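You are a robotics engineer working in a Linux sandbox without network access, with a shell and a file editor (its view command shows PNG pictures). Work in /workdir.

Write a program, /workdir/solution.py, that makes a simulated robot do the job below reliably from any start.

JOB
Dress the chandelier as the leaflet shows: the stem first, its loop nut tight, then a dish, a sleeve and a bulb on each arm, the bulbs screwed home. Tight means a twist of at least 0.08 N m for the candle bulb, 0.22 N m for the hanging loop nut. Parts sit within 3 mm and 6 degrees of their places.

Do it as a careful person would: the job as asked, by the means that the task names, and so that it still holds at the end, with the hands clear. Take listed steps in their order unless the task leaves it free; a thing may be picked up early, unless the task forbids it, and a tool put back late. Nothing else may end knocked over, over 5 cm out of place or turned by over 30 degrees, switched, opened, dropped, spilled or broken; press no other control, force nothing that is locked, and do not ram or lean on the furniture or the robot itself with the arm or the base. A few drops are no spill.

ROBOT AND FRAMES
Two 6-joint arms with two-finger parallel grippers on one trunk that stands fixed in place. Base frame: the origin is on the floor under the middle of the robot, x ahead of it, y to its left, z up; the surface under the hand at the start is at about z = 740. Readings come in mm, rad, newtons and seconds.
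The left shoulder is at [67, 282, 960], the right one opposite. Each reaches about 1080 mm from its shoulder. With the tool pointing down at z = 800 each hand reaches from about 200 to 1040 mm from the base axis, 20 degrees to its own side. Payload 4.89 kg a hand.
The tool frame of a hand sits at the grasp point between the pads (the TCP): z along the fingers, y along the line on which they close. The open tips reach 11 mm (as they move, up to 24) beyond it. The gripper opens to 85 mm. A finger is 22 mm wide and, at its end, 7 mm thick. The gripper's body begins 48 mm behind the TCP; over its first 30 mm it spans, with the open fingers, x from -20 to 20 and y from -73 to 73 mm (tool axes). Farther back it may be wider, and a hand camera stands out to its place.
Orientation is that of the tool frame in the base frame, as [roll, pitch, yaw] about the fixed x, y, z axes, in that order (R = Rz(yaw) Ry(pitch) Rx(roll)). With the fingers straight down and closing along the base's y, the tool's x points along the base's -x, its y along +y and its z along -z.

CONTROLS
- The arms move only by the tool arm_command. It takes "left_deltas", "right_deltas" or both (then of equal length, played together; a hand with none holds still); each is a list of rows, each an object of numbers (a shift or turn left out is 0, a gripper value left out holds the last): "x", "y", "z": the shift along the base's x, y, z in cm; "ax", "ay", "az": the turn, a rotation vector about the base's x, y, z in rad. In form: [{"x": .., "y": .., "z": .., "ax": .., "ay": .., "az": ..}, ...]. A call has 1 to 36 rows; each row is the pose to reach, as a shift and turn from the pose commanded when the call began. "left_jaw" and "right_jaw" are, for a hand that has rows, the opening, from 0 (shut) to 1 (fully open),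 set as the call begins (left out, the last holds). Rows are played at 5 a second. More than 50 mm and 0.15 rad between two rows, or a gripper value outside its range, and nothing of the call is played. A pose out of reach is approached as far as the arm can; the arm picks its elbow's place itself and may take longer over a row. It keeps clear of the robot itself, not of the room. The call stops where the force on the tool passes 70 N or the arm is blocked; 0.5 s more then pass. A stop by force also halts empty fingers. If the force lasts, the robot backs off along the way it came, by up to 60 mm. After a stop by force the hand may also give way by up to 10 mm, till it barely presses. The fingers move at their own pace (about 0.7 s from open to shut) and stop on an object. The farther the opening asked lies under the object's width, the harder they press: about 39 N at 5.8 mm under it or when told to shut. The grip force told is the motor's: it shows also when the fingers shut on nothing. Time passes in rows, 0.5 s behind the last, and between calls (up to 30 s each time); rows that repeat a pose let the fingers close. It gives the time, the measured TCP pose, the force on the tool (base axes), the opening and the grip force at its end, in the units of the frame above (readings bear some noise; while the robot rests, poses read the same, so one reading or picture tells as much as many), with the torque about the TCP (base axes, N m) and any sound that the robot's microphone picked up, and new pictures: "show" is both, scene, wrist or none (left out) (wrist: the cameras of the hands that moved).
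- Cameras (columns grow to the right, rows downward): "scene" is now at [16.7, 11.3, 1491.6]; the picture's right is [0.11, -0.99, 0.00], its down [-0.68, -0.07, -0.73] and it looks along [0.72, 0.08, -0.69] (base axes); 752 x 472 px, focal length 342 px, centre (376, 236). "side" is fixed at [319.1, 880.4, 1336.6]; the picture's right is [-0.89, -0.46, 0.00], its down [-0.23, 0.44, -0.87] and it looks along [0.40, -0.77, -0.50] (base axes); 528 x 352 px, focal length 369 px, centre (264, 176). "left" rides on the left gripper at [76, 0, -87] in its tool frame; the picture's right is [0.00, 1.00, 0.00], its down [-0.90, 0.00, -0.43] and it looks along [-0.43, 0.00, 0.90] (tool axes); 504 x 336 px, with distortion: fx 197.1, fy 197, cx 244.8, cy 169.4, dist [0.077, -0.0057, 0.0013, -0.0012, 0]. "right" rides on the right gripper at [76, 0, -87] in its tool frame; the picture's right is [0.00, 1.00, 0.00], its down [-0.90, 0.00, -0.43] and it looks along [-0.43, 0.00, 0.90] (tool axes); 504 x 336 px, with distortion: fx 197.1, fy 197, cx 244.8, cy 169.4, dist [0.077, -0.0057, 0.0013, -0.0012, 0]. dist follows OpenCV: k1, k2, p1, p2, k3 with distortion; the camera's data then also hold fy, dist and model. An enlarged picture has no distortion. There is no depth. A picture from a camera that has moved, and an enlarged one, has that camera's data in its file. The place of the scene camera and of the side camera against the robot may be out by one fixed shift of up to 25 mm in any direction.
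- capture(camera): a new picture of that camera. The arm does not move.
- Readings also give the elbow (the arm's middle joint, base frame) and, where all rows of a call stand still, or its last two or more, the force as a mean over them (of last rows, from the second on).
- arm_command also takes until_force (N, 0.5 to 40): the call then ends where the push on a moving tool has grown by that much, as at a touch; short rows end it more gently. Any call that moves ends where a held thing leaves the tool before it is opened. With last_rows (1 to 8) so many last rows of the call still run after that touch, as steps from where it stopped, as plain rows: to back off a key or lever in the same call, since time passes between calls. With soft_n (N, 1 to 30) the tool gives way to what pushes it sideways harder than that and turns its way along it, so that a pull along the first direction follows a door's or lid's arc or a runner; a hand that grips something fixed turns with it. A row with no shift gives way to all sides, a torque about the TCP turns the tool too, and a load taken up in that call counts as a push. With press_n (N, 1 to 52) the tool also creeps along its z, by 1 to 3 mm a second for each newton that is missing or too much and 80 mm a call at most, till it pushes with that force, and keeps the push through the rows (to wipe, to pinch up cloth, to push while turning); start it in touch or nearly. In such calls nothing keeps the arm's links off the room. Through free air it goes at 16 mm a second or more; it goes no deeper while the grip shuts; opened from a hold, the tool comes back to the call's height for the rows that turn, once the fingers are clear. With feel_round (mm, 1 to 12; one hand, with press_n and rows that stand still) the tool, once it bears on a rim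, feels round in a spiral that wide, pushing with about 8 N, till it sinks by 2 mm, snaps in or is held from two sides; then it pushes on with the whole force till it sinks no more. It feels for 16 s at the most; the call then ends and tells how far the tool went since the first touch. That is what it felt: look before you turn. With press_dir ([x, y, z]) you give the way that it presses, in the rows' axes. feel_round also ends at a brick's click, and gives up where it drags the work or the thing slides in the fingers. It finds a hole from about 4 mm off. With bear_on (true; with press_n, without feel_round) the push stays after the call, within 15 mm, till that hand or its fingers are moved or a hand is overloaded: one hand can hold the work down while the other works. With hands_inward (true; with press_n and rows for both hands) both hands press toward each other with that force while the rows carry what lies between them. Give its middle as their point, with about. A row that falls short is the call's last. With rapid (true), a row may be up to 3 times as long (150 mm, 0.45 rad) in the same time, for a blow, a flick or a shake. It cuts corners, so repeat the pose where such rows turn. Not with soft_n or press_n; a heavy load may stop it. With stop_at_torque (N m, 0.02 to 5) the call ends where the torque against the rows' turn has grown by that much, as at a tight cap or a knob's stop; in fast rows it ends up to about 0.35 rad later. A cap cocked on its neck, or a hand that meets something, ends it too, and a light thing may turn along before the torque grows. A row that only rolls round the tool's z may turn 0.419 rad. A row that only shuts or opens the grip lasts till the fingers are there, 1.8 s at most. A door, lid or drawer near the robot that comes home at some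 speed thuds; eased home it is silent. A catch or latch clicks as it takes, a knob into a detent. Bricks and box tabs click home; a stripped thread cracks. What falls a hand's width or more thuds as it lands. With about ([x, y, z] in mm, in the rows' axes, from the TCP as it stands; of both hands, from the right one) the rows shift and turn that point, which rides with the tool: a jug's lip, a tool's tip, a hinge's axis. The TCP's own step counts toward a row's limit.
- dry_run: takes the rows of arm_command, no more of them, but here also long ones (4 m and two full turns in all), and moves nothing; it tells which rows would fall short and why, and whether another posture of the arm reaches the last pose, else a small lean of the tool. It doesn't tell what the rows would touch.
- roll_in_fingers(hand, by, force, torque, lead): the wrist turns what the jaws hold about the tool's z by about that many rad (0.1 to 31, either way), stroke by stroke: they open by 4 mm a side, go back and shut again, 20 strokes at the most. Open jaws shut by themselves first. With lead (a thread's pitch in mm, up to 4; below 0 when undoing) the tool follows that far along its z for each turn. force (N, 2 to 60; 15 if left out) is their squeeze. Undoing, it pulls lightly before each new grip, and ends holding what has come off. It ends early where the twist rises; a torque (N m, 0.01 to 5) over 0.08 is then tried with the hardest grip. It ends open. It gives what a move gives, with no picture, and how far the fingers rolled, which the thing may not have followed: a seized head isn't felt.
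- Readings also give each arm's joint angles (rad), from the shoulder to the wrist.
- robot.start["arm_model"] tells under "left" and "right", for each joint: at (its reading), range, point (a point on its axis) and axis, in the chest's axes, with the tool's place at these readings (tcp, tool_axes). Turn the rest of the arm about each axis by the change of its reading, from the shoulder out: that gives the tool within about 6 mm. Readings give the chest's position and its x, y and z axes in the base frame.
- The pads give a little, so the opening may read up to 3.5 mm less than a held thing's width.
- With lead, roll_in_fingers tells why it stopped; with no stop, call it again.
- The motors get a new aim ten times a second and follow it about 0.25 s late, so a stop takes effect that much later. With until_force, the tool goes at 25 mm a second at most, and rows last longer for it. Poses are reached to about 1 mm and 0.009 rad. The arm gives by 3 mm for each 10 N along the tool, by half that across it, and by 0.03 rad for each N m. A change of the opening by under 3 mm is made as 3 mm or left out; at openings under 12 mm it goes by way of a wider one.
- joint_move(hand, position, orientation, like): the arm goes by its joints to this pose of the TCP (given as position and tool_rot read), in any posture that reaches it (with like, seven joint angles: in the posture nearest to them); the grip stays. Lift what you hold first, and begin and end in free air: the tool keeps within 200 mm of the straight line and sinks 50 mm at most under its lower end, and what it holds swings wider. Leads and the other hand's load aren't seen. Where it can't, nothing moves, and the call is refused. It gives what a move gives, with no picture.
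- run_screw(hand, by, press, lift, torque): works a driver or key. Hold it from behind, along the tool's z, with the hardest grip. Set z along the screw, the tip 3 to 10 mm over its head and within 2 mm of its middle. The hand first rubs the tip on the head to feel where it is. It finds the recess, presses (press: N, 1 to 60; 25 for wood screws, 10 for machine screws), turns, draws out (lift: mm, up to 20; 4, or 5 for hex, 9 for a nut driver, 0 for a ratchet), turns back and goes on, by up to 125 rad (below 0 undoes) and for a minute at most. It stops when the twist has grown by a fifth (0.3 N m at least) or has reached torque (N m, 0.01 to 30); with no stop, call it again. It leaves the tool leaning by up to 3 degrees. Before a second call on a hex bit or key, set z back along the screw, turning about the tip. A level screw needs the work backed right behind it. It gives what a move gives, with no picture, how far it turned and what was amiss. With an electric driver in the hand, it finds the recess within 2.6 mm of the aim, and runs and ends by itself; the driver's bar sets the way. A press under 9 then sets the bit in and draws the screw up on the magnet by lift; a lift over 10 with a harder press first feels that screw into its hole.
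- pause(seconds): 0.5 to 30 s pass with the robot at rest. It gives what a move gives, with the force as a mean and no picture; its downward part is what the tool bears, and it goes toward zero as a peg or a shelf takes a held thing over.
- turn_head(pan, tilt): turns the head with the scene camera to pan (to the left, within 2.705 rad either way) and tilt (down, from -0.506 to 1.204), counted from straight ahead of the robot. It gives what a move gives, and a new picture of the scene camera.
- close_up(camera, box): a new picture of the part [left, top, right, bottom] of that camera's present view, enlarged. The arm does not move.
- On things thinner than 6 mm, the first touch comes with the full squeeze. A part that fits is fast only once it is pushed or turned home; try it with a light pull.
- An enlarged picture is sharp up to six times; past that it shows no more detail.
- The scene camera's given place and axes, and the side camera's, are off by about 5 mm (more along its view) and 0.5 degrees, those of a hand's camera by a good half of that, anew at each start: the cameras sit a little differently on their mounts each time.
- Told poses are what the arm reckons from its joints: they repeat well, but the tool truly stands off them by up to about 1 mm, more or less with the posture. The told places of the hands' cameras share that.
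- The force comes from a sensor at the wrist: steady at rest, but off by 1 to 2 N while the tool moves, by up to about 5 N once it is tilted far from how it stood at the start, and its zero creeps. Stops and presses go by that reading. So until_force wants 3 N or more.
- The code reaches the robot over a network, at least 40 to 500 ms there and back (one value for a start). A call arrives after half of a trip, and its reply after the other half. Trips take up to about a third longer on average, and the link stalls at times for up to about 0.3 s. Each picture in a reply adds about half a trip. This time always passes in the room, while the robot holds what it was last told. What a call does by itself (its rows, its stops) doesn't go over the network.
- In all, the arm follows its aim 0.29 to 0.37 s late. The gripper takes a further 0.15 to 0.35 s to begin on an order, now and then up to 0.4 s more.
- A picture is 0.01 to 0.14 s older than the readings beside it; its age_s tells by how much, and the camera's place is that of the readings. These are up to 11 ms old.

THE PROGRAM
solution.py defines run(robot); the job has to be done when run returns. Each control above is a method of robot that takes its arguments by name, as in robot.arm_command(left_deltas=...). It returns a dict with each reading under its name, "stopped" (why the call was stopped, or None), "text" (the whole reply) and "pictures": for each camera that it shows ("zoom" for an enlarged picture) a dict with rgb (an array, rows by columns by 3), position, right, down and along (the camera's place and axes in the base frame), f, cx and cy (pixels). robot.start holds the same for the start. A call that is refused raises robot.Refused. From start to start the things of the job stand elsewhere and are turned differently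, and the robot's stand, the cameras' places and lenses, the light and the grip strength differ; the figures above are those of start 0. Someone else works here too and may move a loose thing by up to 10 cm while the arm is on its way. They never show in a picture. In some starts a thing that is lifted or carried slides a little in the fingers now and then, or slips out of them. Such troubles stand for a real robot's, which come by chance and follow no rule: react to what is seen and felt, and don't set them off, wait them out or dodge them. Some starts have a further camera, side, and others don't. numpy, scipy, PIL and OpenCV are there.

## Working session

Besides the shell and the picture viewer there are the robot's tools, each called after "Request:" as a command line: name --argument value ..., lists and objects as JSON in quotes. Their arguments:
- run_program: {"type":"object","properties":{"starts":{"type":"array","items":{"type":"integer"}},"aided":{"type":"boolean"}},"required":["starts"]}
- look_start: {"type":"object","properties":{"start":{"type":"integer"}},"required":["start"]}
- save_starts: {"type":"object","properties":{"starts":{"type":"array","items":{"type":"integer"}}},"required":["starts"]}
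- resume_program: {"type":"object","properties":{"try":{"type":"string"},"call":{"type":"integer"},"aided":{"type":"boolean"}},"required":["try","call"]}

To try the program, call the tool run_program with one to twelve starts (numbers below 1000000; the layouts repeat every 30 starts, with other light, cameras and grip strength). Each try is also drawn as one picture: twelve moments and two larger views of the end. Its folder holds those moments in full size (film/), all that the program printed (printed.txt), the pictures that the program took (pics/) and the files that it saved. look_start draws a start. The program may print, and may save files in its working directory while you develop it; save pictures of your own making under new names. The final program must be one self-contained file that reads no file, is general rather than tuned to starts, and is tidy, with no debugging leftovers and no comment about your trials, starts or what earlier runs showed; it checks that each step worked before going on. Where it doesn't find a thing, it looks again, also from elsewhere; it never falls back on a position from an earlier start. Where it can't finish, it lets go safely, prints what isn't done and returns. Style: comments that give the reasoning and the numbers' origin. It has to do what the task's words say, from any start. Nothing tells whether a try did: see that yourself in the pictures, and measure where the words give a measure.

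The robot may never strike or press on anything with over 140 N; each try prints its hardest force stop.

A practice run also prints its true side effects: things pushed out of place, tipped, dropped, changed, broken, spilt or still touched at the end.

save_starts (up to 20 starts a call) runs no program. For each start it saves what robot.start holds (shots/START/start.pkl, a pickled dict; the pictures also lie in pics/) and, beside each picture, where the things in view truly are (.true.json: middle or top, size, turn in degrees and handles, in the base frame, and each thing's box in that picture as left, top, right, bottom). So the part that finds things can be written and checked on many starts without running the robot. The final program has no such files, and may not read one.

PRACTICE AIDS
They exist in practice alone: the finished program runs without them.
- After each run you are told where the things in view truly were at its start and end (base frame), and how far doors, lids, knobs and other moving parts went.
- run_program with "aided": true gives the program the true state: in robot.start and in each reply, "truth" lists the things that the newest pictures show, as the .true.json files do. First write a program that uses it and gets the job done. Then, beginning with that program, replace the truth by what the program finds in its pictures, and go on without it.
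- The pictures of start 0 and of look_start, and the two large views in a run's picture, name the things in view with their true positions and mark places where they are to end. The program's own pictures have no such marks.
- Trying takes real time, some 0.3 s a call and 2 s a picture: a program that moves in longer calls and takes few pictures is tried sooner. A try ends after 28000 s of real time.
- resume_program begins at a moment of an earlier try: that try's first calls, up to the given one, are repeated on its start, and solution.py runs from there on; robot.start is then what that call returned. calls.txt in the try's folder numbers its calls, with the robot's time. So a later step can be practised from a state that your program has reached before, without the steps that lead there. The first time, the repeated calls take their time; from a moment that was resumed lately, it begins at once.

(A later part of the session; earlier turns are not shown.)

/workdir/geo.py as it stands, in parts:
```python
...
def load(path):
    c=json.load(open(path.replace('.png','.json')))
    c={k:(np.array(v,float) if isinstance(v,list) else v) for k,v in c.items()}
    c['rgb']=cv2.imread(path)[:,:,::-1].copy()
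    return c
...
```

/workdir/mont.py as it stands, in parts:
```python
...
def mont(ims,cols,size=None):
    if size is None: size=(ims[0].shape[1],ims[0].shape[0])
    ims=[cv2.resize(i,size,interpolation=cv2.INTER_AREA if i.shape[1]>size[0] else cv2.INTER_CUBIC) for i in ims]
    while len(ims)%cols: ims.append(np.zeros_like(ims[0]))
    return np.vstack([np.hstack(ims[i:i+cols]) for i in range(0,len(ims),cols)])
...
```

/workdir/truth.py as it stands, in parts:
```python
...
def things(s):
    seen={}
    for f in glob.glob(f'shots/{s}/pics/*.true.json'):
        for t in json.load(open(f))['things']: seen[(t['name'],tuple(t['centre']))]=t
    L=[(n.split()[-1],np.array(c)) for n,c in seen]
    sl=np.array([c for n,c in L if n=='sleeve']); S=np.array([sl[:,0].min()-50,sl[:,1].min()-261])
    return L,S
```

```bash
cd /workdir && cat src/a_model.py
```

```text
import itertools
from dataclasses import dataclass, field

import cv2
import numpy as np
from scipy import ndimage, optimize
from scipy.spatial.transform import Rotation

UP = np.array([0.0, 0.0, 1.0])
TABLE = 740.0  # the bench top, as the task gives it

# ---------------------------------------------------------------------------
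# The things. Lengths are mm, measured in enlarged side views; angles are degrees.
# ---------------------------------------------------------------------------

# Everything is a turned shape: half its section as (radius, height over its foot), anticlockwise.
SECTIONS = {
    'collar': [(5.5, 0), (22, 0), (22, 9), (17, 13), (11, 15), (5.5, 15)],
    'vase': [(5.5, 0), (14, 0), (22, 7), (27, 19), (27, 25), (21, 35), (13, 44), (12.5, 50), (14.5, 55), (5.5, 55)],
    'bead': [(5.5, 0), (11, 0), (18, 6), (21, 14), (21, 21), (18, 29), (11, 35), (5.5, 35)],
    'crown': [(5.5, 0), (16, 0), (27.2, 5), (27.2, 15), (5.5, 15)],
    'nut': [(0, 0), (13, 0), (13, 16), (7, 22), (0, 22)],
    'dish': [(11, 0), (28, 0), (28, 16), (25.5, 16), (25.5, 4), (11, 3)],
    'sleeve': [(11, 0), (14, 0), (14, 60), (11, 60)],
    'bulb': [(0, 0), (3.5, 0), (6.5, 4), (6.5, 16.5), (9, 16.5), (13, 26), (15.5, 35), (17, 50), (16.5, 60),
             (13, 75), (7, 88), (0, 94)],
    'socket': [(0, 0), (10, 0), (10, 66), (7.4, 66), (7.4, 50), (0, 50)],
    'rod': [(0, 0), (5, 0), (5, 130.5), (4, 130.5), (4, 133), (0, 133)],
}
SECTIONS = {kind: np.array(points, float) for kind, points in SECTIONS.items()}
RADIUS = {kind: section[:, 0].max() for kind, section in SECTIONS.items()}
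HEIGHT = {kind: section[:, 1].max() for kind, section in SECTIONS.items()}
LOOP_HEIGHT, LOOP_RADIUS, LOOP_WIRE = 36.5, 12.0, 2.5  # the ring on the nut: its middle, centre line and wire
# Where the pads take each part: at its widest; a sleeve near its top, so that they stay over the dish.
GRIP_HEIGHT = {'collar': 6, 'vase': 22, 'bead': 17.5, 'crown': 10, 'nut': 9, 'dish': 10, 'sleeve': 46, 'bulb': 52}
# The frame, over the bench: five sockets on a circle round the rod.
ARM_RADIUS, SOCKET_FOOT, ROD_FOOT = 125.0, 78.0, 80.0
SOCKET_TOP = SOCKET_FOOT + HEIGHT['socket']
# Sleeves and bulbs wait in racks; their feet are this far over the bench.
RACK_FOOT = {'sleeve': 8.0, 'bulb': 3.5}


def heading(angle):
    a = np.radians(angle)
    return np.stack([np.cos(a), np.sin(a), 0 * a], -1)


def unit(v):
    return v / np.linalg.norm(v, axis=-1, keepdims=True)


@dataclass(eq=False)
class Thing:
    kind: str
    foot: np.ndarray  # the middle of its underside
    axis: np.ndarray = field(default_factory=UP.copy)
    loop: float = 0.0  # heading of the plane of the nut's ring
    score: float = 0.0

    def at(self, height):
        return self.foot + height * self.axis

    def balls(self):
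        """Spheres (x, y, z, radius) that fill the thing, for when it is carried."""
        radius, height = RADIUS[self.kind], HEIGHT[self.kind] + 29 * (self.kind == 'nut')
        if height > 2 * radius - 10:
            return np.array([[*self.at(h), radius] for h in np.linspace(radius - 3, height - radius + 3, 4)])
        rim = (radius - 6) * heading(np.arange(0, 360, 30.0))
        return np.c_[self.at(height / 2) + rim, np.full(len(rim), height / 2)]

    def posts(self):
        """Upright cylinders (x, y, radius, bottom, top) that enclose the thing."""
        x, y, z = self.foot
        if self.axis[2] < 0.9:
            return [(*b[:2], b[3], b[2] - b[3], b[2] + b[3]) for b in self.balls()]
        slabs = {'bulb': [(17, 68), (14, 82), (9, 94)], 'vase': [(27, 35), (21, 44), (14.5, 55)],
                 'nut': [(14.5, 51)]}.get(self.kind, [(RADIUS[self.kind], HEIGHT[self.kind])])
        return [(x, y, radius, z, z + top) for radius, top in slabs]


@dataclass
class Frame:
    base: np.ndarray  # where the rod's axis meets the bench
    yaw: float

    def rod(self):
        return Thing('rod', self.base + ROD_FOOT * UP)

    def socket(self, arm):
        return Thing('socket', self.base + ARM_RADIUS * heading(self.yaw + 72.0 * arm) + SOCKET_FOOT * UP)

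    def posts(self):
        """The frame without its rod and sockets: base plate, ball, and each arm's tube and cup."""
        x, y, z = self.base
        posts = [(x, y, 85, z, z + 12), (x, y, 35, z, z + ROD_FOOT)]
        tube = [(45, 6, 43, 60), (60, 7, 45, 62), (75, 8, 35, 58), (90, 8, 20, 45), (105, 8, 18, 32),
                (117, 7, 22, 45), (125, 6, 30, 64), (125, 11, 62, 70), (125, 17, 69, SOCKET_FOOT)]
        for arm in range(5):
            for out, radius, bottom, top in tube:
                posts.append((*(self.base + out * heading(self.yaw + 72.0 * arm))[:2], radius, z + bottom, z + top))
        return posts


# ---------------------------------------------------------------------------
# The hand. A pose is (x, y, z, azimuth, tilt): the jaws close along a level line, the camera is on
# the side that the azimuth names, and the fingers lean that way by the tilt.
# ---------------------------------------------------------------------------

CAMERA = np.array([76.0, 0.0, -87.0])  # in the tool's frame
PAD_HALF_WIDTH, PAD_LENGTH, FULL_OPENING = 11.0, 37.5, 85.0


def tool_axes(pose):
    pose = np.asarray(pose, float)
    h, t = heading(pose[..., 3]), np.radians(pose[..., 4:5])
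    x, z = h * np.cos(t) + UP * np.sin(t), h * np.sin(t) - UP * np.cos(t)
    return np.stack([x, np.cross(z, x), z], -1)


def shifted(pose, up=0.0, ahead=0.0):
    return np.r_[pose[:3] + up * UP + ahead * heading(pose[3]), pose[3:]]


def fingertip(opening):
    """How far the tips reach beyond the TCP: the fingers swing forward as they close."""
    return float(np.interp(opening, [0, 30, 44, 56, 70, 85], [24, 23.5, 22.5, 20.5, 17, 11]))


def hand_balls(opening):
    """Spheres (x, y, z, radius) in the tool's frame that fill the gripper, from enlarged pictures of it."""
    tip, half = fingertip(opening), opening / 2
    side = [(x, half + 4, tip - back, 4) for x in (-7, 0, 7) for back in (4.5, 12, 20, 28, 35)]
    side += [(0, half + 7, tip - back, 7) for back in (18, 30)]
    for s in np.linspace(0, 1, 4):
        side += [(x, half + 6 + s * (7 - half), tip - 44 - s * (36 + tip), 8) for x in (-12, 12)]
        side += [(x, half + 23 + s * (37 - half), tip - 48 - s * (30 + tip), 8) for x in (-7, 7)]
    side += [(-10, 12, -58, 10), (10, 12, -58, 10), (0, 24, -78, 20), (-42, 10, -92, 17), (-42, 10, -108, 17)]
    middle = [(81, 0, -98, 19), (52, 0, -110, 10)] + [(0, 0, -back, 39) for back in range(125, 243, 29)]
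    middle += [(*(30 * heading(a))[:2], -106, 9) for a in range(0, 360, 45)]
    return np.array(side + [(x, -y, z, r) for x, y, z, r in side] + middle, float)


def grip_pose(thing, azimuth, tilt):
    """The pose in which the pads lie on the middle of an upright part, with their corners just off the bench."""
    sin, cos = np.sin(np.radians(tilt)), np.cos(np.radians(tilt))
    tip, grip = fingertip(2 * RADIUS[thing.kind]), GRIP_HEIGHT[thing.kind]
    rise = max(grip + 9, tip * cos + PAD_HALF_WIDTH * sin + 1)
    depth = rise - grip
    nearest = (depth * sin - PAD_HALF_WIDTH) / cos
    farthest = min((depth * sin + PAD_HALF_WIDTH) / cos, (tip - depth * cos) / max(sin, 1e-6))
    return shifted(np.r_[thing.foot, azimuth, tilt], rise, -(nearest + farthest) / 2)


def gaps(balls, posts):
    """The least distance from each set of spheres (sets, n, 4) to any upright cylinder."""
    low, high = balls[..., :3].min((0, 1)) - 110, balls[..., :3].max((0, 1)) + 110
    posts = posts[(posts[:, :2] + posts[:, 2:3] > low[:2]).all(1) & (posts[:, :2] - posts[:, 2:3] < high[:2]).all(1)]
    if not len(posts):
        return np.full(len(balls), 60.0)
    x, y, z, radius = (balls[..., i, None].astype('f4') for i in range(4))
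    px, py, pr, bottom, top = posts.T.astype('f4')
    out, over = np.sqrt((x - px) ** 2 + (y - py) ** 2) - pr, np.maximum(bottom - z, z - top)
    distance = np.sqrt(np.maximum(out, 0) ** 2 + np.maximum(over, 0) ** 2) + np.minimum(np.maximum(out, over), 0)
    return (distance - radius).min((1, 2))


def between(way, step=15.0, turn=8.0):
    """Poses along straight lines through the given ones."""
    poses = [way[0]]
    for a, b in zip(way, way[1:]):
        count = int(max(np.linalg.norm((b - a)[:3]) / step, np.abs(b - a)[3:].max() / turn)) + 1
        poses += list(np.linspace(a, b, count + 1)[1:])
    return np.array(poses)


class Trouble(Exception):
    """A step did not work; the caller looks again and tries anew."""


class Hand:
    MAX_ROWS = 36

    def __init__(self, robot, name):
        self.robot, self.name = robot, name
        self.side = 1 if name == 'left' else -1
        self.reading = robot.start
        self.load = None  # (kind, foot, axis) of what it holds, in the tool's frame
        self.camera_shift, self.camera_turn = np.zeros(3), np.zeros(3)
        model = robot.start['arm_model'][name]
        chest = np.array(robot.start['chest axes']).T
        point = np.array(model['point']) @ chest.T + robot.start['chest position']
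        axis = np.array(model['axis']) @ chest.T
        tcp = chest @ model['tcp'] + robot.start['chest position']
        self.shoulder = point[0]
        self.arm_length = sum(np.linalg.norm(np.cross(point[j] - point[i], axis[1])) for i, j in ((1, 3), (3, 4)))
        self.wrist_aside = (point[6] - point[0]) @ axis[1]
        self.wrist_step = (point[6] - point[4]) @ axis[5] * np.sign((point[6] - point[4]) @ axis[5])
        self.tool_length = abs((tcp - point[5]) @ axis[6])

    # -- readings

    def read(self, what):
        return np.array(self.reading[f'{self.name}_{what}'], float)

    @property
    def axes(self):
        return Rotation.from_euler('xyz', self.read('tool_rot')).as_matrix()

    @property
    def opening(self):
        return float(self.read('gripper_width'))

    @property
    def pose(self):
        """The azimuth is counted on from the arm's own heading, so that it never passes the last joint's end."""
        axes, position = self.axes, self.read('position')
        ahead = np.cross(UP, axes[:, 1])
        azimuth = np.degrees(np.arctan2(ahead[1], ahead[0]))
        pose = np.r_[position, azimuth, np.degrees(np.arctan2(axes[:, 2] @ ahead, -axes[2, 2]))]
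        plane = self.wrist(pose)[0]
        pose[3] = plane - self.side * ((self.side * (plane - azimuth)) % 360)
        return pose

    def held(self):
        kind, foot, axis = self.load
        return Thing(kind, self.read('position') + self.axes @ foot, self.axes @ axis)

    def holds(self, thing):
        self.load = thing.kind, self.axes.T @ (thing.foot - self.read('position')), self.axes.T @ thing.axis

    # -- what the arm can do

    def wrist(self, poses):
        """Heading of the arm's plane, that plane's normal, the wrist's middle and the axis of the fifth joint."""
        along = tool_axes(poses)[..., 2]
        middle = poses[..., :3] - self.tool_length * along
        x, y = middle[..., 0] - self.shoulder[0], middle[..., 1] - self.shoulder[1]
        plane = np.degrees(np.arctan2(y, x) - np.arcsin(self.wrist_aside / np.hypot(x, y)))
        normal = heading(plane + 90)
        return plane, normal, middle, unit(np.cross(along, normal))

    def reaches(self, poses, spare=6.0):
        """Whether the elbow stays bent and the last joint stays off its ends (they are 5 degrees off the plane)."""
        plane, normal, middle, fifth = self.wrist(poses)
        span = np.linalg.norm(np.cross(middle - self.wrist_step * fifth - self.shoulder, normal), axis=-1)
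        turned = self.side * (plane - poses[..., 3])
        roll = np.degrees(np.arccos(np.clip((tool_axes(poses)[..., 0] * fifth).sum(-1), -1, 1)))
        return (span < self.arm_length - spare) & (turned > 0) & (turned < 360) & (roll > 9)

    def clearance(self, poses, posts, opening, load=None):
        """For each pose, the least gap between these cylinders and the hand, the wrist and a carried thing."""
        balls = hand_balls(opening)
        if load:
            kind, foot, axis = load
            carried = Thing(kind, np.zeros(3), UP).balls()
            upright = Rotation.align_vectors([axis], [UP])[0]
            balls = np.r_[balls, np.c_[foot + upright.apply(carried[:, :3]), carried[:, 3]]]
        centres = poses[:, None, :3] + np.einsum('pij,bj->pbi', tool_axes(poses), balls[:, :3])
        _, normal, middle, fifth = self.wrist(poses)
        # The wrist's housings are about 84 mm thick and hang low behind a leaning hand.
        wrist = np.stack([middle - out * fifth + aside * self.side * normal for out, aside in
                          ((-20, 0), (50, 0), (122, 0), (100, 45), (100, 90), (100, 130))], 1)
        radii = np.r_[balls[:, 3], np.full(wrist.shape[1], 43.0)]
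        centres = np.concatenate([centres, wrist], 1)
        return gaps(np.dstack([centres, np.tile(radii, (len(poses), 1))]), posts)

    # -- moving

    def call(self, control, **arguments):
        self.reading = getattr(self.robot, control)(**arguments)
        return self.reading

    def play(self, poses, opening=None, **options):
        """Run through the poses, one a row. Returns why the robot stopped, or None."""
        if opening is not None:
            options[f'{self.name}_jaw'] = float(np.clip(opening / FULL_OPENING, 0, 1))
        show = options.pop('show', 'none')
        for first in range(0, len(poses), self.MAX_ROWS):
            part = np.array(poses[first:first + self.MAX_ROWS])
            turns = Rotation.from_matrix(tool_axes(part) @ self.axes.T).as_rotvec()
            steps = np.c_[(part[:, :3] - self.read('position')) / 10, turns]
            options[f'{self.name}_deltas'] = [dict(zip(('x', 'y', 'z', 'ax', 'ay', 'az'), row)) for row in steps.tolist()]
            last = first + self.MAX_ROWS >= len(poses)
            if self.call('arm_command', show=show if last else 'none', **options)['stopped']:
                break
        return self.reading['stopped']

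    def move(self, *way, step=40.0, turn=7.5, wait=0, settle=1, **options):
        """Straight lines through the poses, begun and ended with half steps so that the corners stay sharp."""
        here = self.pose
        poses = [here] * wait
        for goal in way:
            change = goal - here
            angle = np.hypot(*change[3:])
            length = max(np.linalg.norm(change[:3]) / step, angle / turn)
            if length > 1:
                weights = np.r_[0.5, np.ones(int(np.ceil(length - 1))), 0.5]
                poses += [here + share * change for share in np.cumsum(weights) / weights.sum()]
            elif length > 0.01:
                poses.append(goal)
            here = goal
        return self.play(poses + [here] * max(settle, not poses), **options)

    def route(self, goal, posts, opening, margin=20.0):
        """The shortest clear way up, across (perhaps by a point to one side) and down."""
        start = self.pose
        ends = self.clearance(np.array([start, goal]), posts, opening, self.load)
        options = []
        for rise, aside, back in itertools.product(range(0, 241, 30), (0, -70, 70, -140, 140), (0, 50)):
            height = max(start[2], goal[2]) + rise
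            first, last = shifted(start, height - start[2]), shifted(goal, height - goal[2])
            for pose, end in ((first, start), (last, goal)):
                if pose[2] > end[2] + 1:  # at full stretch the hand can rise only if it also draws in
                    pose[:2] -= back * unit(pose[:2] - self.shoulder[:2])
            via = (first + last) / 2
            via[:2] += aside * unit(np.cross(UP, (last - first)[:3] + 1e-3))[:2]
            way = [start, first] + [via] * (aside != 0) + [last, goal]
            options.append((sum(np.linalg.norm((b - a)[:3]) for a, b in zip(way, way[1:])) + back, way))
        best = None
        for _, way in sorted(options, key=lambda option: option[0]):
            poses = between(way, 20.0, 12.0)
            if not self.reaches(poses[1:], spare=3.0).all():
                continue
            # The ends may be tight; the room asked for grows with the distance from them.
            wanted = np.minimum.reduce([np.full(len(poses), margin)] + [
                gap - 2 + 0.08 * np.linalg.norm(poses[:, :3] - end[:3], axis=1) for gap, end in zip(ends, (start, goal))])
            short = (wanted - self.clearance(poses, posts, opening, self.load)).max()
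            if short <= 0:
                return way[1:]
            if best is None or short < best[0]:
                best = short, way[1:]
        if best is None or best[0] > 8:
            raise Trouble(f'no clear way for the {self.name} hand')
        return best[1]
```

```bash
cd /workdir && cat src/dev1.py; cat geo.py mont.py sheet.py truth.py
```

```text
import pickle, time
np.set_printoptions(precision=1, suppress=True, linewidth=200)
def run(robot):
    H={n:Hand(robot,n) for n in('left','right')}
    data=[]
    def keep(tag,h,pics,**k):
        for p in pics: p['rgb']=cv2.imencode('.png',p['rgb'])[1]
        data.append(dict(tag=tag,hand=h.name,pics=pics,pose=h.pose,axes=h.axes,opening=h.opening,**k))
        pickle.dump(dict(data=data,base=fr.base),open('data.pkl','wb'))
    def zoom(h,box): return robot.close_up(camera=h.name,box=box)['pictures']['zoom']
    def say(tag,h,g=None):
        print(tag,h.reading['t'],h.pose if g is None else h.pose-g,'F',h.read('wrist_force'),'w',h.opening,'g',h.read('grip_force'),(h.reading['stopped'] or '')[:50],[l for l in h.reading['text'].split('\n') if 'sound' in l or 'heard' in l])
    th=[Thing(t['name'].split()[-1],np.array([*t['centre'][:2],t['foot_top_z'][0]])) for t in robot.start['truth']]
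    sl=np.array([t.foot for t in th if t.kind=='sleeve']); fr=Frame(np.array([sl[:,0].min()-50,sl[:,1].min()-261,740.]),0.)
    th+=[Thing('bulb',fr.base+[x,y,3.5]) for x,y in((50,-389),(110,-293),(110,-357))]+[Thing('nut',np.array([790,-363,740.]))]
    def posts(but=None): return np.array(sum([t.posts() for t in th+[fr.rod()]+[fr.socket(k) for k in range(5)] if t is not but],fr.posts()))
    for h in H.values(): h.move(np.array([680,h.side*400,1100,-h.side*25,20.]))
    g=h.pose
    for d in (.3,.3,.3,.6,.6,1,1,-1,-1,-.5,-.5,2,-2):
        a=h.pose; h.play([a+[d,d,0,0,0]]*2); print('step',d,h.pose-a)
    def do(h,t,az,tilt,target,seat,az2):
        w=2*RADIUS[t.kind]+16
        g=grip_pose(t,az,tilt)
        h.move(*h.route(shifted(g,55),posts(),w),opening=w)
        h.move(g,step=15); say(t.kind+' at',h,g)
        h.play([h.pose]*2,opening=0); say('shut',h,g)
        h.holds(t)
        h.move(shifted(g,70),step=20); say('up',h)
        top=target.at(HEIGHT[target.kind])
        e=grip_pose(Thing(t.kind,top),az2,tilt)
        h.move(*h.route(shifted(e,15,-45),posts(t),h.opening)); say('beside',h)
        keep('beside',h,[zoom(h,[119,110,371,278])],kind=t.kind,target=target.foot,held=h.held().foot)
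        h.move(shifted(e,6),step=15); say('over',h,e)
        keep('over',h,[zoom(h,[175,180,315,273])],kind=t.kind,target=target.foot,held=h.held().foot)
        for i in range(3):
            h.move(shifted(e,seat-top[2]-4),step=5,until_force=8,settle=0); say('down',h,shifted(e,seat-top[2]))
            if h.pose[2]<e[2]+seat-top[2]+3: break
        keep('seated',h,[zoom(h,[119,140,371,308])],kind=t.kind,target=target.foot,held=h.held().foot)
        t.foot=h.held().foot
        h.play([h.pose]*3,opening=w-4); h.load=None; say('open',h)
        h.move(shifted(e,15),step=25,show='wrist'); keep('after',h,[h.reading['pictures'][h.name]],kind=t.kind,target=target.foot,held=t.foot)
    h=H['right']; z=820
    for kind in('collar','vase','bead','crown'):
        t=[t for t in th if t.kind==kind][0]
        do(h,t,30,40,fr.rod(),z,40); z+=HEIGHT[kind]
    h.move(*h.route(np.array([600,-400,1050,25,20.]),posts(),70))
    h=H['left']
    do(h,th[2],-20,30,fr.socket(4),818,-40)
    do(h,th[4],-20,35,fr.socket(0),818,-45)
    do(h,th[5],-20,35,fr.socket(0),821,-45)
    h.move(*h.route(np.array([600,400,1050,-25,20.]),posts(),70))
    robot.close_up(camera='scene',box=[310,170,435,250])
import json,numpy as np,cv2
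def load(path):
    c=json.load(open(path.replace('.png','.json')))
    c={k:(np.array(v,float) if isinstance(v,list) else v) for k,v in c.items()}
    c['rgb']=cv2.imread(path)[:,:,::-1].copy()
    return c
def ray(c,uv):
    uv=np.asarray(uv,float).reshape(-1,2)
    if 'dist' in c:
        K=np.array([[c['f'],0,c['cx']],[0,c['fy'],c['cy']],[0,0,1]])
        n=cv2.undistortPoints(uv[:,None],K,np.array(c['dist'])).reshape(-1,2)
    else: n=(uv-[c['cx'],c['cy']])/c['f']
    d=n[:,:1]*c['right']+n[:,1:]*c['down']+c['along']
    return d/np.linalg.norm(d,axis=1,keepdims=True)
def proj(c,P):
    P=np.asarray(P,float).reshape(-1,3)-c['position']
    x=P@c['right']/(P@c['along']); y=P@c['down']/(P@c['along'])
    if 'dist' in c:
        k1,k2,p1,p2,k3=c['dist']; r2=x*x+y*y; s=1+k1*r2+k2*r2*r2+k3*r2**3
        x,y=x*s+2*p1*x*y+p2*(r2+2*x*x),y*s+p1*(r2+2*y*y)+2*p2*x*y
    return np.stack([x*c['f']+c['cx'],y*c.get('fy',c['f'])+c['cy']],1)
def tri(obs):
    A=np.zeros((3,3));b=np.zeros(3)
    for c,uv in obs:
        d=ray(c,uv)[0];M=np.eye(3)-np.outer(d,d);A+=M;b+=M@c['position']
    p=np.linalg.solve(A,b)
    return p,[round(float(np.linalg.norm(np.cross(p-c['position'],ray(c,uv)[0]))),2) for c,uv in obs]
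def onz(c,uv,z):
    d=ray(c,uv); return c['position']+d*((z-c['position'][2])/d[:,2:])
def rectify(c,O,ex,ey,xr,yr,s,grid=10):
    xs=np.arange(xr[0],xr[1],1/s); ys=np.arange(yr[1],yr[0],-1/s)
    X,Y=np.meshgrid(xs,ys); P=np.array(O)+X[...,None]*ex+Y[...,None]*ey
    uv=proj(c,P.reshape(-1,3)).reshape(*X.shape,2).astype('f4')
    im=cv2.remap(c['rgb'][:,:,::-1],uv[...,0]-.5,uv[...,1]-.5,cv2.INTER_CUBIC).copy()
    im=(255*(im/255.)**.7).astype('u1'); o=im.copy()
    for x in range(int(np.ceil(xr[0]/grid))*grid,int(xr[1])+1,grid):
        u=int(round((x-xr[0])*s)); cv2.line(o,(u,0),(u,im.shape[0]),(0,255,0),1)
        if x%(2*grid)==0: cv2.putText(im,str(x),(u-10,12),0,.4,(0,0,255),1);cv2.putText(o,str(x),(u-10,12),0,.4,(0,0,255),1)
    for y in range(int(np.ceil(yr[0]/grid))*grid,int(yr[1])+1,grid):
        v=int(round((yr[1]-y)*s)); cv2.line(o,(0,v),(im.shape[1],v),(0,255,0),1)
        if y%(2*grid)==0: cv2.putText(im,str(y),(0,v+4),0,.4,(0,0,255),1);cv2.putText(o,str(y),(0,v+4),0,.4,(0,0,255),1)
    return cv2.addWeighted(im,.75,o,.25,0)
def side(c,P,r,zr,s,grid=5):
    P=np.array([P[0],P[1],0.]); d=P-c['position']; d[2]=0; d/=np.linalg.norm(d)
    return rectify(c,P,np.array([d[1],-d[0],0]),np.array([0,0,1.]),(-r,r),zr,s,grid)
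import sys,cv2,numpy as np
def mont(ims,cols,size=None):
    if size is None: size=(ims[0].shape[1],ims[0].shape[0])
    ims=[cv2.resize(i,size,interpolation=cv2.INTER_AREA if i.shape[1]>size[0] else cv2.INTER_CUBIC) for i in ims]
    while len(ims)%cols: ims.append(np.zeros_like(ims[0]))
    return np.vstack([np.hstack(ims[i:i+cols]) for i in range(0,len(ims),cols)])
if __name__=='__main__':
    out=sys.argv[1]; cols=int(sys.argv[2]); w=int(sys.argv[3])
    ims=[cv2.imread(f) for f in sys.argv[4:]]
    h=int(w*ims[0].shape[0]/ims[0].shape[1])
    cv2.imwrite(out,mont(ims,cols,(w,h)))
import sys,glob,cv2,numpy as np,os
from mont import mont
# sheet.py run cols width ids...
d=glob.glob('runs/%s*'%sys.argv[1])[0]; cols=int(sys.argv[2]); w=int(sys.argv[3]); ims=[]
ids=[]
for a in sys.argv[4:]:
    if '-' in a: x,y=a.split('-'); ids+=range(int(x),int(y)+1)
    else: ids.append(int(a))
for i in ids:
    for f in sorted(glob.glob(d+'/pics/%03d_*.png'%i)):
        im=cv2.resize(cv2.imread(f),(w,w*2//3),interpolation=cv2.INTER_AREA if w<504 else cv2.INTER_CUBIC); cv2.putText(im,os.path.basename(f)[:-4],(3,14),0,.5,(0,255,255),1); ims.append(im)
cv2.imwrite('v/a.png',mont(ims,cols))
import json,glob,numpy as np
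def things(s):
    seen={}
    for f in glob.glob(f'shots/{s}/pics/*.true.json'):
        for t in json.load(open(f))['things']: seen[(t['name'],tuple(t['centre']))]=t
    L=[(n.split()[-1],np.array(c)) for n,c in seen]
    sl=np.array([c for n,c in L if n=='sleeve']); S=np.array([sl[:,0].min()-50,sl[:,1].min()-261])
    return L,S
```

```bash
cd /workdir && ls runs/008_start1 runs/008_start1/film runs/008_start1/pics | head -90; sed -n 20,45p runs/008_start1/calls.txt | cut -c1-260; python3 -c "
from truth import things
L,S=things(1); print(S)
for n,c in L: print(n,c)"
```

```text
runs/008_start1:
calls.txt
data.pkl
film
film.png
pics
printed.txt
solution.py

runs/008_start1/film:
00_0s.png
01_16s.png
02_29s.png
03_47s.png
04_65s.png
05_82s.png
06_93s.png
07_112s.png
08_134s.png
09_161s.png
10_180s.png
11_202s.png

runs/008_start1/pics:
000_left.json
000_left.png
000_right.json
000_right.png
000_scene.json
000_scene.png
000_side.json
000_side.png
027_zoom.json
027_zoom.png
030_zoom.json
030_zoom.png
033_zoom.json
033_zoom.png
035_right.json
035_right.png
043_zoom.json
043_zoom.png
046_zoom.json
046_zoom.png
050_zoom.json
050_zoom.png
053_right.json
053_right.png
061_zoom.json
061_zoom.png
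064_zoom.json
064_zoom.png
066_zoom.json
066_zoom.png
069_right.json
069_right.png
077_zoom.json
077_zoom.png
079_zoom.json
079_zoom.png
082_zoom.json
082_zoom.png
084_right.json
084_right.png
094_zoom.json
094_zoom.png
096_zoom.json
096_zoom.png
100_zoom.json
100_zoom.png
102_left.json
102_left.png
110_zoom.json
110_zoom.png
112_zoom.json
112_zoom.png
117_zoom.json
117_zoom.png
119_left.json
119_left.png
126_zoom.json
126_zoom.png
128_zoom.json
128_zoom.png
133_zoom.json
133_zoom.png
135_left.json
135_left.png
138_zoom.json
138_zoom.png
20 37.7 s arm_command
21 37.8 s close_up
22 39.7 s arm_command
23 39.8 s close_up
24 46.9 s arm_command
25 46.9 s close_up
26 48.3 s arm_command
27 50.6 s arm_command
28 54.5 s arm_command
29 56.4 s arm_command
30 58.3 s arm_command
31 59.9 s arm_command
32 63.4 s arm_command
33 63.5 s close_up
34 65.4 s arm_command
35 65.5 s close_up
36 67.2 s arm_command
37 68.5 s arm_command
38 69.8 s arm_command
39 69.9 s close_up
40 71.2 s arm_command
41 72.3 s arm_command
42 76.5 s arm_command
43 78.4 s arm_command
44 80.1 s arm_command
45 82.0 s arm_command
[840.  30.]
dish [845. 181. 748.]
sleeve [890. 419. 778.]
dish [706. 264. 748.]
sleeve [890. 355. 778.]
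dish [708. 383. 748.]
sleeve [890. 291. 778.]
dish [787. 277. 748.]
sleeve [950. 387. 778.]
dish [794. 407. 748.]
sleeve [950. 323. 778.]
collar [ 702. -156.  747.]
vase [ 730. -267.  767.]
bead [ 821. -241.  757.]
crown [ 810. -127.  748.]
bulb [ 890. -231.  791.]
bulb [ 890. -295.  791.]
```

```bash
cd /workdir && cat > show8.py <<'E'
import pickle,cv2,numpy as np,sys
from mont import mont
D=pickle.load(open(sys.argv[1],'rb'))['data']
ims=[]
for i in map(int,sys.argv[4:]):
    d=D[i]
    for p in d['pics']:
        im=cv2.imdecode(p['rgb'],1)[:,:,::-1].copy(); cv2.putText(im,'%d %s %s'%(i,d['tag'],d.get('kind','')),(3,20),0,.7,(0,255,255),2); ims.append(im)
w=int(sys.argv[3])
print([(i,d['tag'],d.get('kind')) for i,d in enumerate(D)], ims[0].shape)
cv2.imwrite('v/a.png',mont(ims,int(sys.argv[2]),(w,w*2//3)))
E
python3 show8.py runs/008_start1/data.pkl 4 480 0 1 2 3 8 9 10 11 16 17 18 19 24 25 26 27
```

```text
[(0, 'beside', 'collar'), (1, 'over', 'collar'), (2, 'seated', 'collar'), (3, 'after', 'collar'), (4, 'beside', 'vase'), (5, 'over', 'vase'), (6, 'seated', 'vase'), (7, 'after', 'vase'), (8, 'beside', 'bead'), (9, 'over', 'bead'), (10, 'seated', 'bead'), (11, 'after', 'bead'), (12, 'beside', 'crown'), (13, 'over', 'crown'), (14, 'seated', 'crown'), (15, 'after', 'crown'), (16, 'beside', 'dish'), (17, 'over', 'dish'), (18, 'seated', 'dish'), (19, 'after', 'dish'), (20, 'beside', 'dish'), (21, 'over', 'dish'), (22, 'seated', 'dish'), (23, 'after', 'dish'), (24, 'beside', 'sleeve'), (25, 'over', 'sleeve'), (26, 'seated', 'sleeve'), (27, 'after', 'sleeve')] (332, 504, 3)
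```

View /workdir/v/a.png

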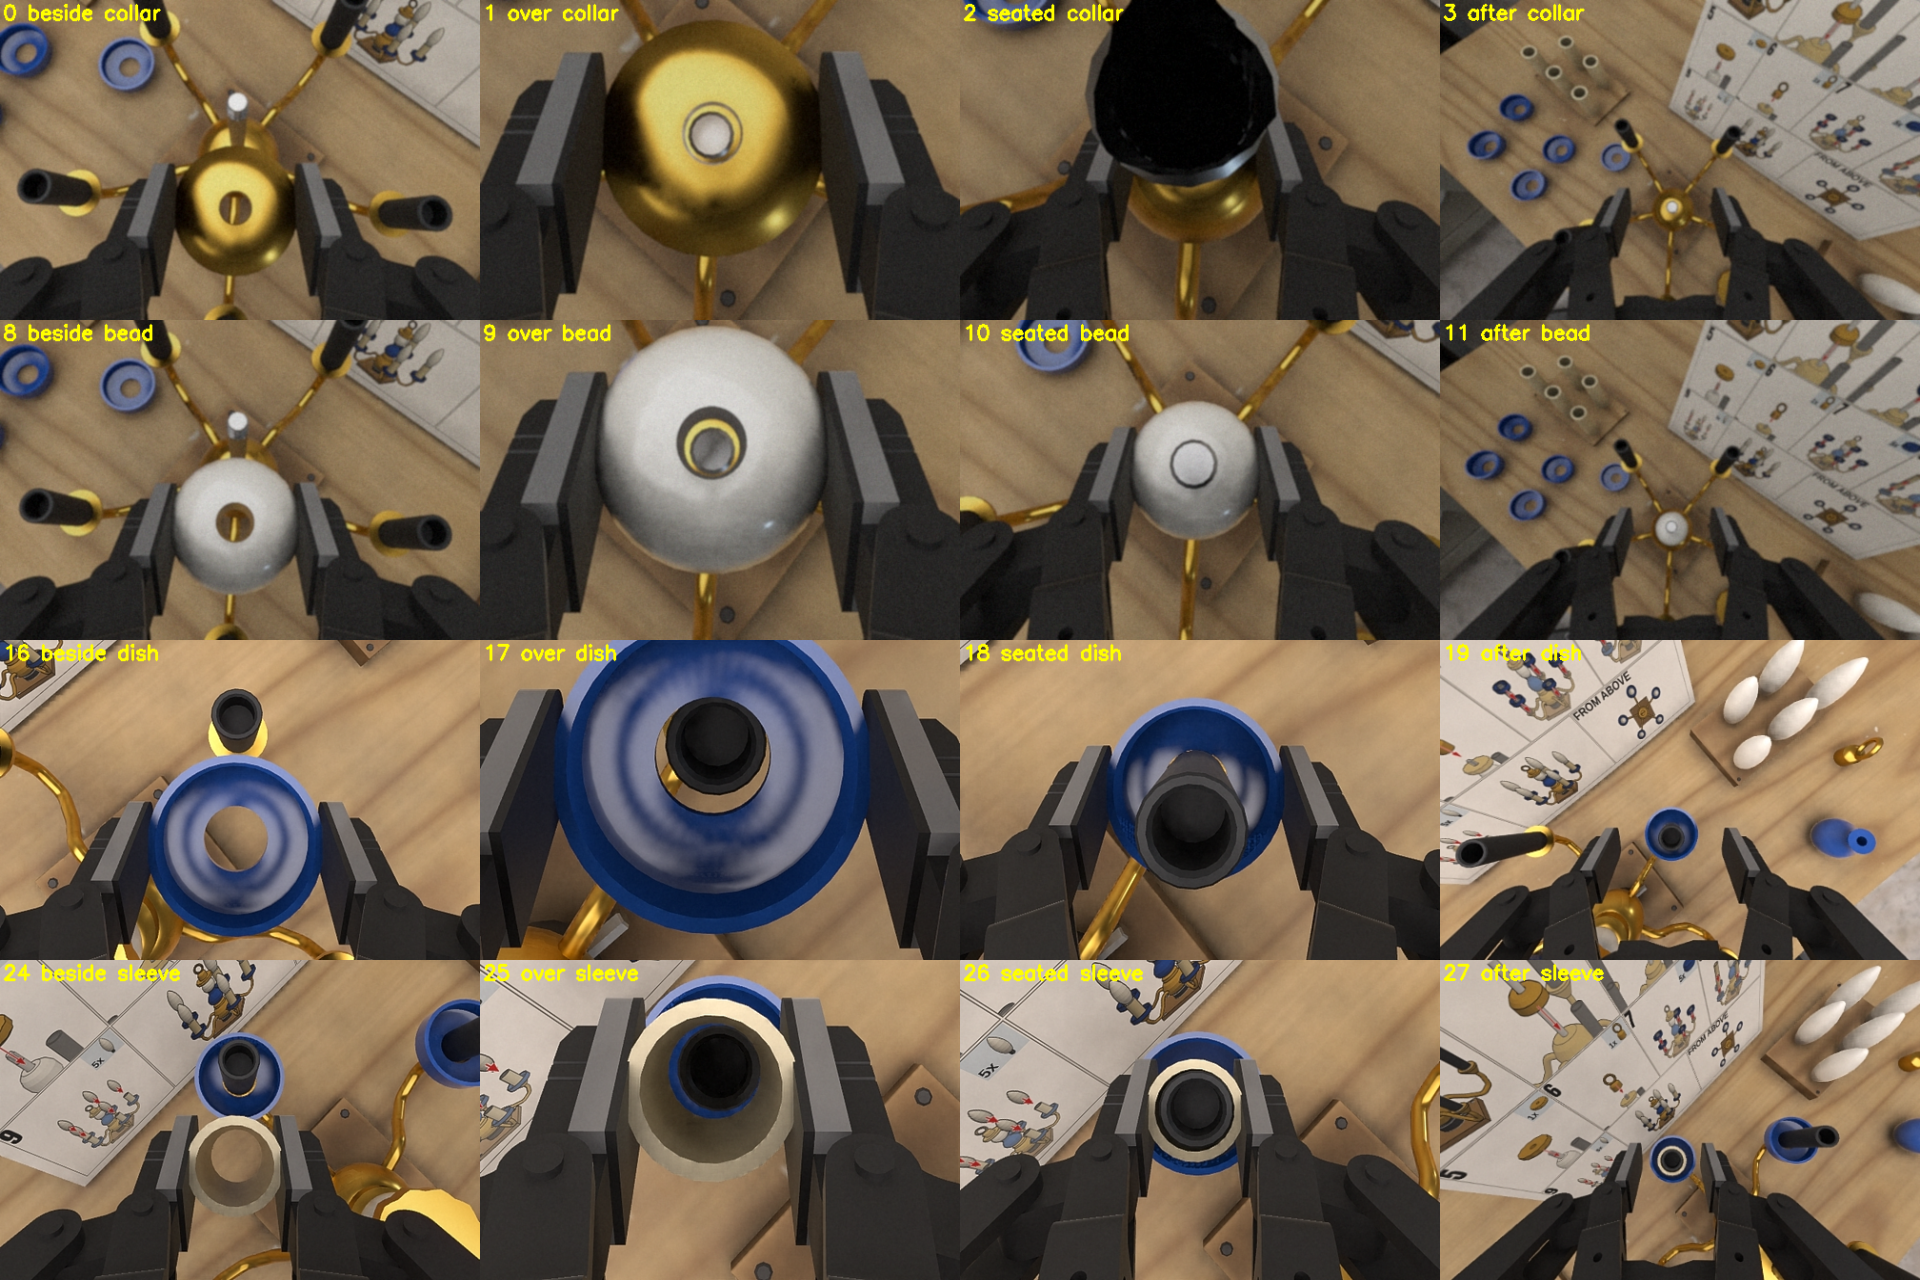

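```bash
cd /workdir && python3 - <<'E'
import pickle,cv2,numpy as np
from mont import mont
ims=[]
for s in range(0,24):
    st=pickle.load(open(f'shots/{s}/start.pkl','rb'))
    c=st['pictures']['scene']; im=c['rgb'][150:330,220:580,::-1].copy(); cv2.putText(im,str(s),(3,20),0,.7,(0,255,255),2); ims.append(im)
cv2.imwrite('v/a.png',mont(ims,4,(480,240)))
E
```

```text
(no output)
```

View /workdir/v/a.png

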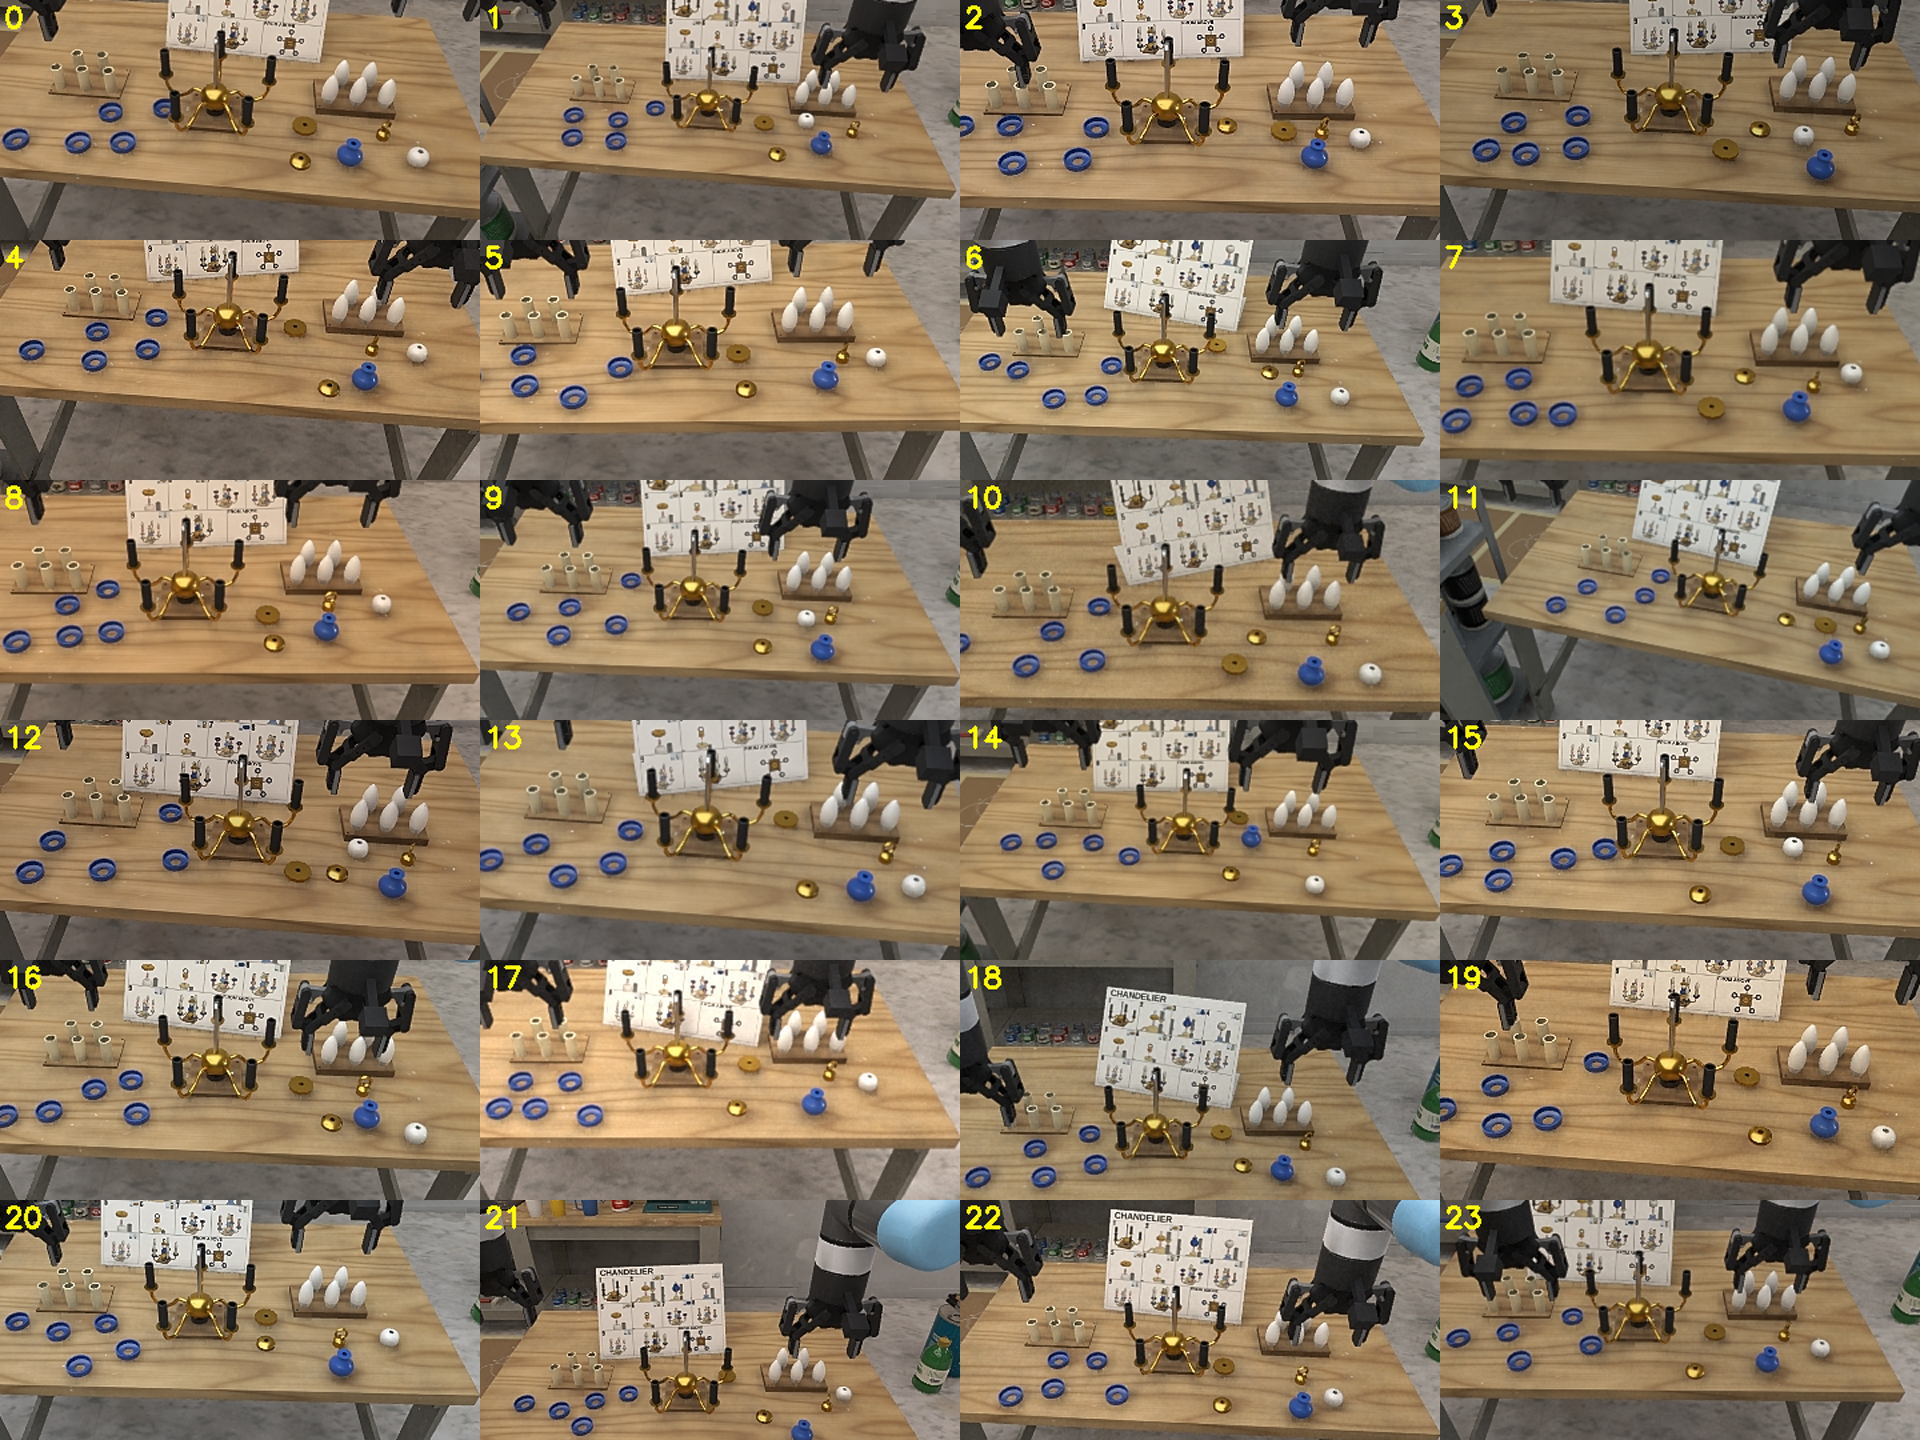

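```bash
cd /workdir && cat src/dev0.py && python3 - <<'E'
import pickle,cv2,numpy as np
from mont import mont
ims=[]
for s in (2,11):
    D=pickle.load(open(f'runs/007_start{s}/data.pkl','rb'))['data']
    print([(d['tag'],d['hand'],len(d['pics']),d.get('kind')) for d in D])
    for d in D:
        for p in d['pics']:
            if d['tag']=='survey' and p is not d['pics'][0] and p is not d['pics'][1]: continue
            im=cv2.imdecode(p['rgb'],1)[:,:,::-1].copy() if p['rgb'].ndim<3 else p['rgb'][:,:,::-1].copy(); cv2.putText(im,'%d %s %s'%(s,d['tag'],d.get('kind','')),(3,20),0,.7,(0,255,255),2); ims.append(im)
print(len(ims))
cv2.imwrite('v/a.png',mont(ims[:30],5,(384,256)))
E
```

```text
import pickle, time
np.set_printoptions(precision=1, suppress=True, linewidth=200)
def run(robot):
    T0=time.time()
    H={n:Hand(robot,n) for n in('left','right')}
    print([(h.arm_length,h.wrist_aside,h.wrist_step,h.tool_length) for h in H.values()])
    data=[]
    def keep(tag,h,pics,**k):
        for p in pics: p['rgb']=cv2.imencode('.png',p['rgb'])[1]
        data.append(dict(tag=tag,hand=h.name,pics=pics,pose=h.pose,axes=h.axes,opening=h.opening,**k))
    def zoom(h,box): return robot.close_up(camera=h.name,box=box)['pictures']['zoom']
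    th=[Thing(t['name'].split()[-1],np.array([*t['centre'][:2],t['foot_top_z'][0]])) for t in robot.start['truth']]
    sl=np.array([t.foot for t in th if t.kind=='sleeve']); fr=Frame(np.array([sl[:,0].min()-50,sl[:,1].min()-261,740.]),0.)
    th+=[Thing('bulb',fr.base+[x,y,3.5]) for x,y in((50,-389),(110,-293),(110,-357))]
    posts=np.array(sum([t.posts() for t in th+[fr.rod()]+[fr.socket(k) for k in range(5)]],fr.posts()))
    for h in H.values():
        h.move(np.array([680,h.side*300,1100,-h.side*25,20.]))
        print(h.name,h.pose,h.reading['t'],h.reading['stopped'],time.time()-T0)
        keep('survey',h,[zoom(h,[u,v,u+210,v+140]) for u in(35,245) for v in(0,140)])
        keep('fingers',h,[zoom(h,[119,168,371,336])])
    h=H['left']
    g=np.r_[fr.base+[-40,20,320],-35,30]
    h.move(*h.route(g,posts,85),show='wrist'); print(h.pose,g)
    keep('frame',h,[h.reading['pictures'][h.name],zoom(h,[77,20,413,244])])
    for h,kinds in((H['left'],('dish','sleeve')),(H['right'],('collar','vase','bead','crown','bulb'))):
        for kind in kinds:
            t=min([t for t in th if t.kind==kind],key=lambda t:np.linalg.norm(t.foot-fr.base))
            w=2*RADIUS[kind]+16
            c=[shifted(grip_pose(t,-h.side*a,40),55) for a in range(0,100,10)]
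            c=np.array([p for p in c if h.reaches(p)])
            g=c[np.argmax(np.minimum(h.clearance(c,posts,w),20)-.01*np.arange(len(c)))]
            t1=time.time(); way=h.route(g,posts,w); t1=time.time()-t1
            h.move(*way,opening=w,show='wrist'); print(kind,h.pose,g,h.reading['t'],h.reading['stopped'],t1,time.time()-T0)
            keep('hover',h,[h.reading['pictures'][h.name]],kind=kind,foot=t.foot)
        if h.name=='left': h.move(*h.route(np.array([600,400,1050,-25,20.]),posts,w))
    pickle.dump(dict(data=data,things=[(t.kind,t.foot) for t in th],base=fr.base),open('data.pkl','wb'))
    print('real',time.time()-T0)
[('survey', 'left', 4, None), ('fingers', 'left', 1, None), ('survey', 'right', 4, None), ('fingers', 'right', 1, None), ('frame', 'left', 2, None), ('hover', 'left', 1, 'dish'), ('hover', 'left', 1, 'sleeve'), ('hover', 'right', 1, 'collar'), ('hover', 'right', 1, 'vase'), ('hover', 'right', 1, 'bead'), ('hover', 'right', 1, 'crown'), ('hover', 'right', 1, 'bulb')]
[('survey', 'left', 4, None), ('fingers', 'left', 1, None), ('survey', 'right', 4, None), ('fingers', 'right', 1, None), ('frame', 'left', 2, None), ('hover', 'left', 1, 'dish'), ('hover', 'left', 1, 'sleeve'), ('hover', 'right', 1, 'collar'), ('hover', 'right', 1, 'vase'), ('hover', 'right', 1, 'bead'), ('hover', 'right', 1, 'crown'), ('hover', 'right', 1, 'bulb')]
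30
```

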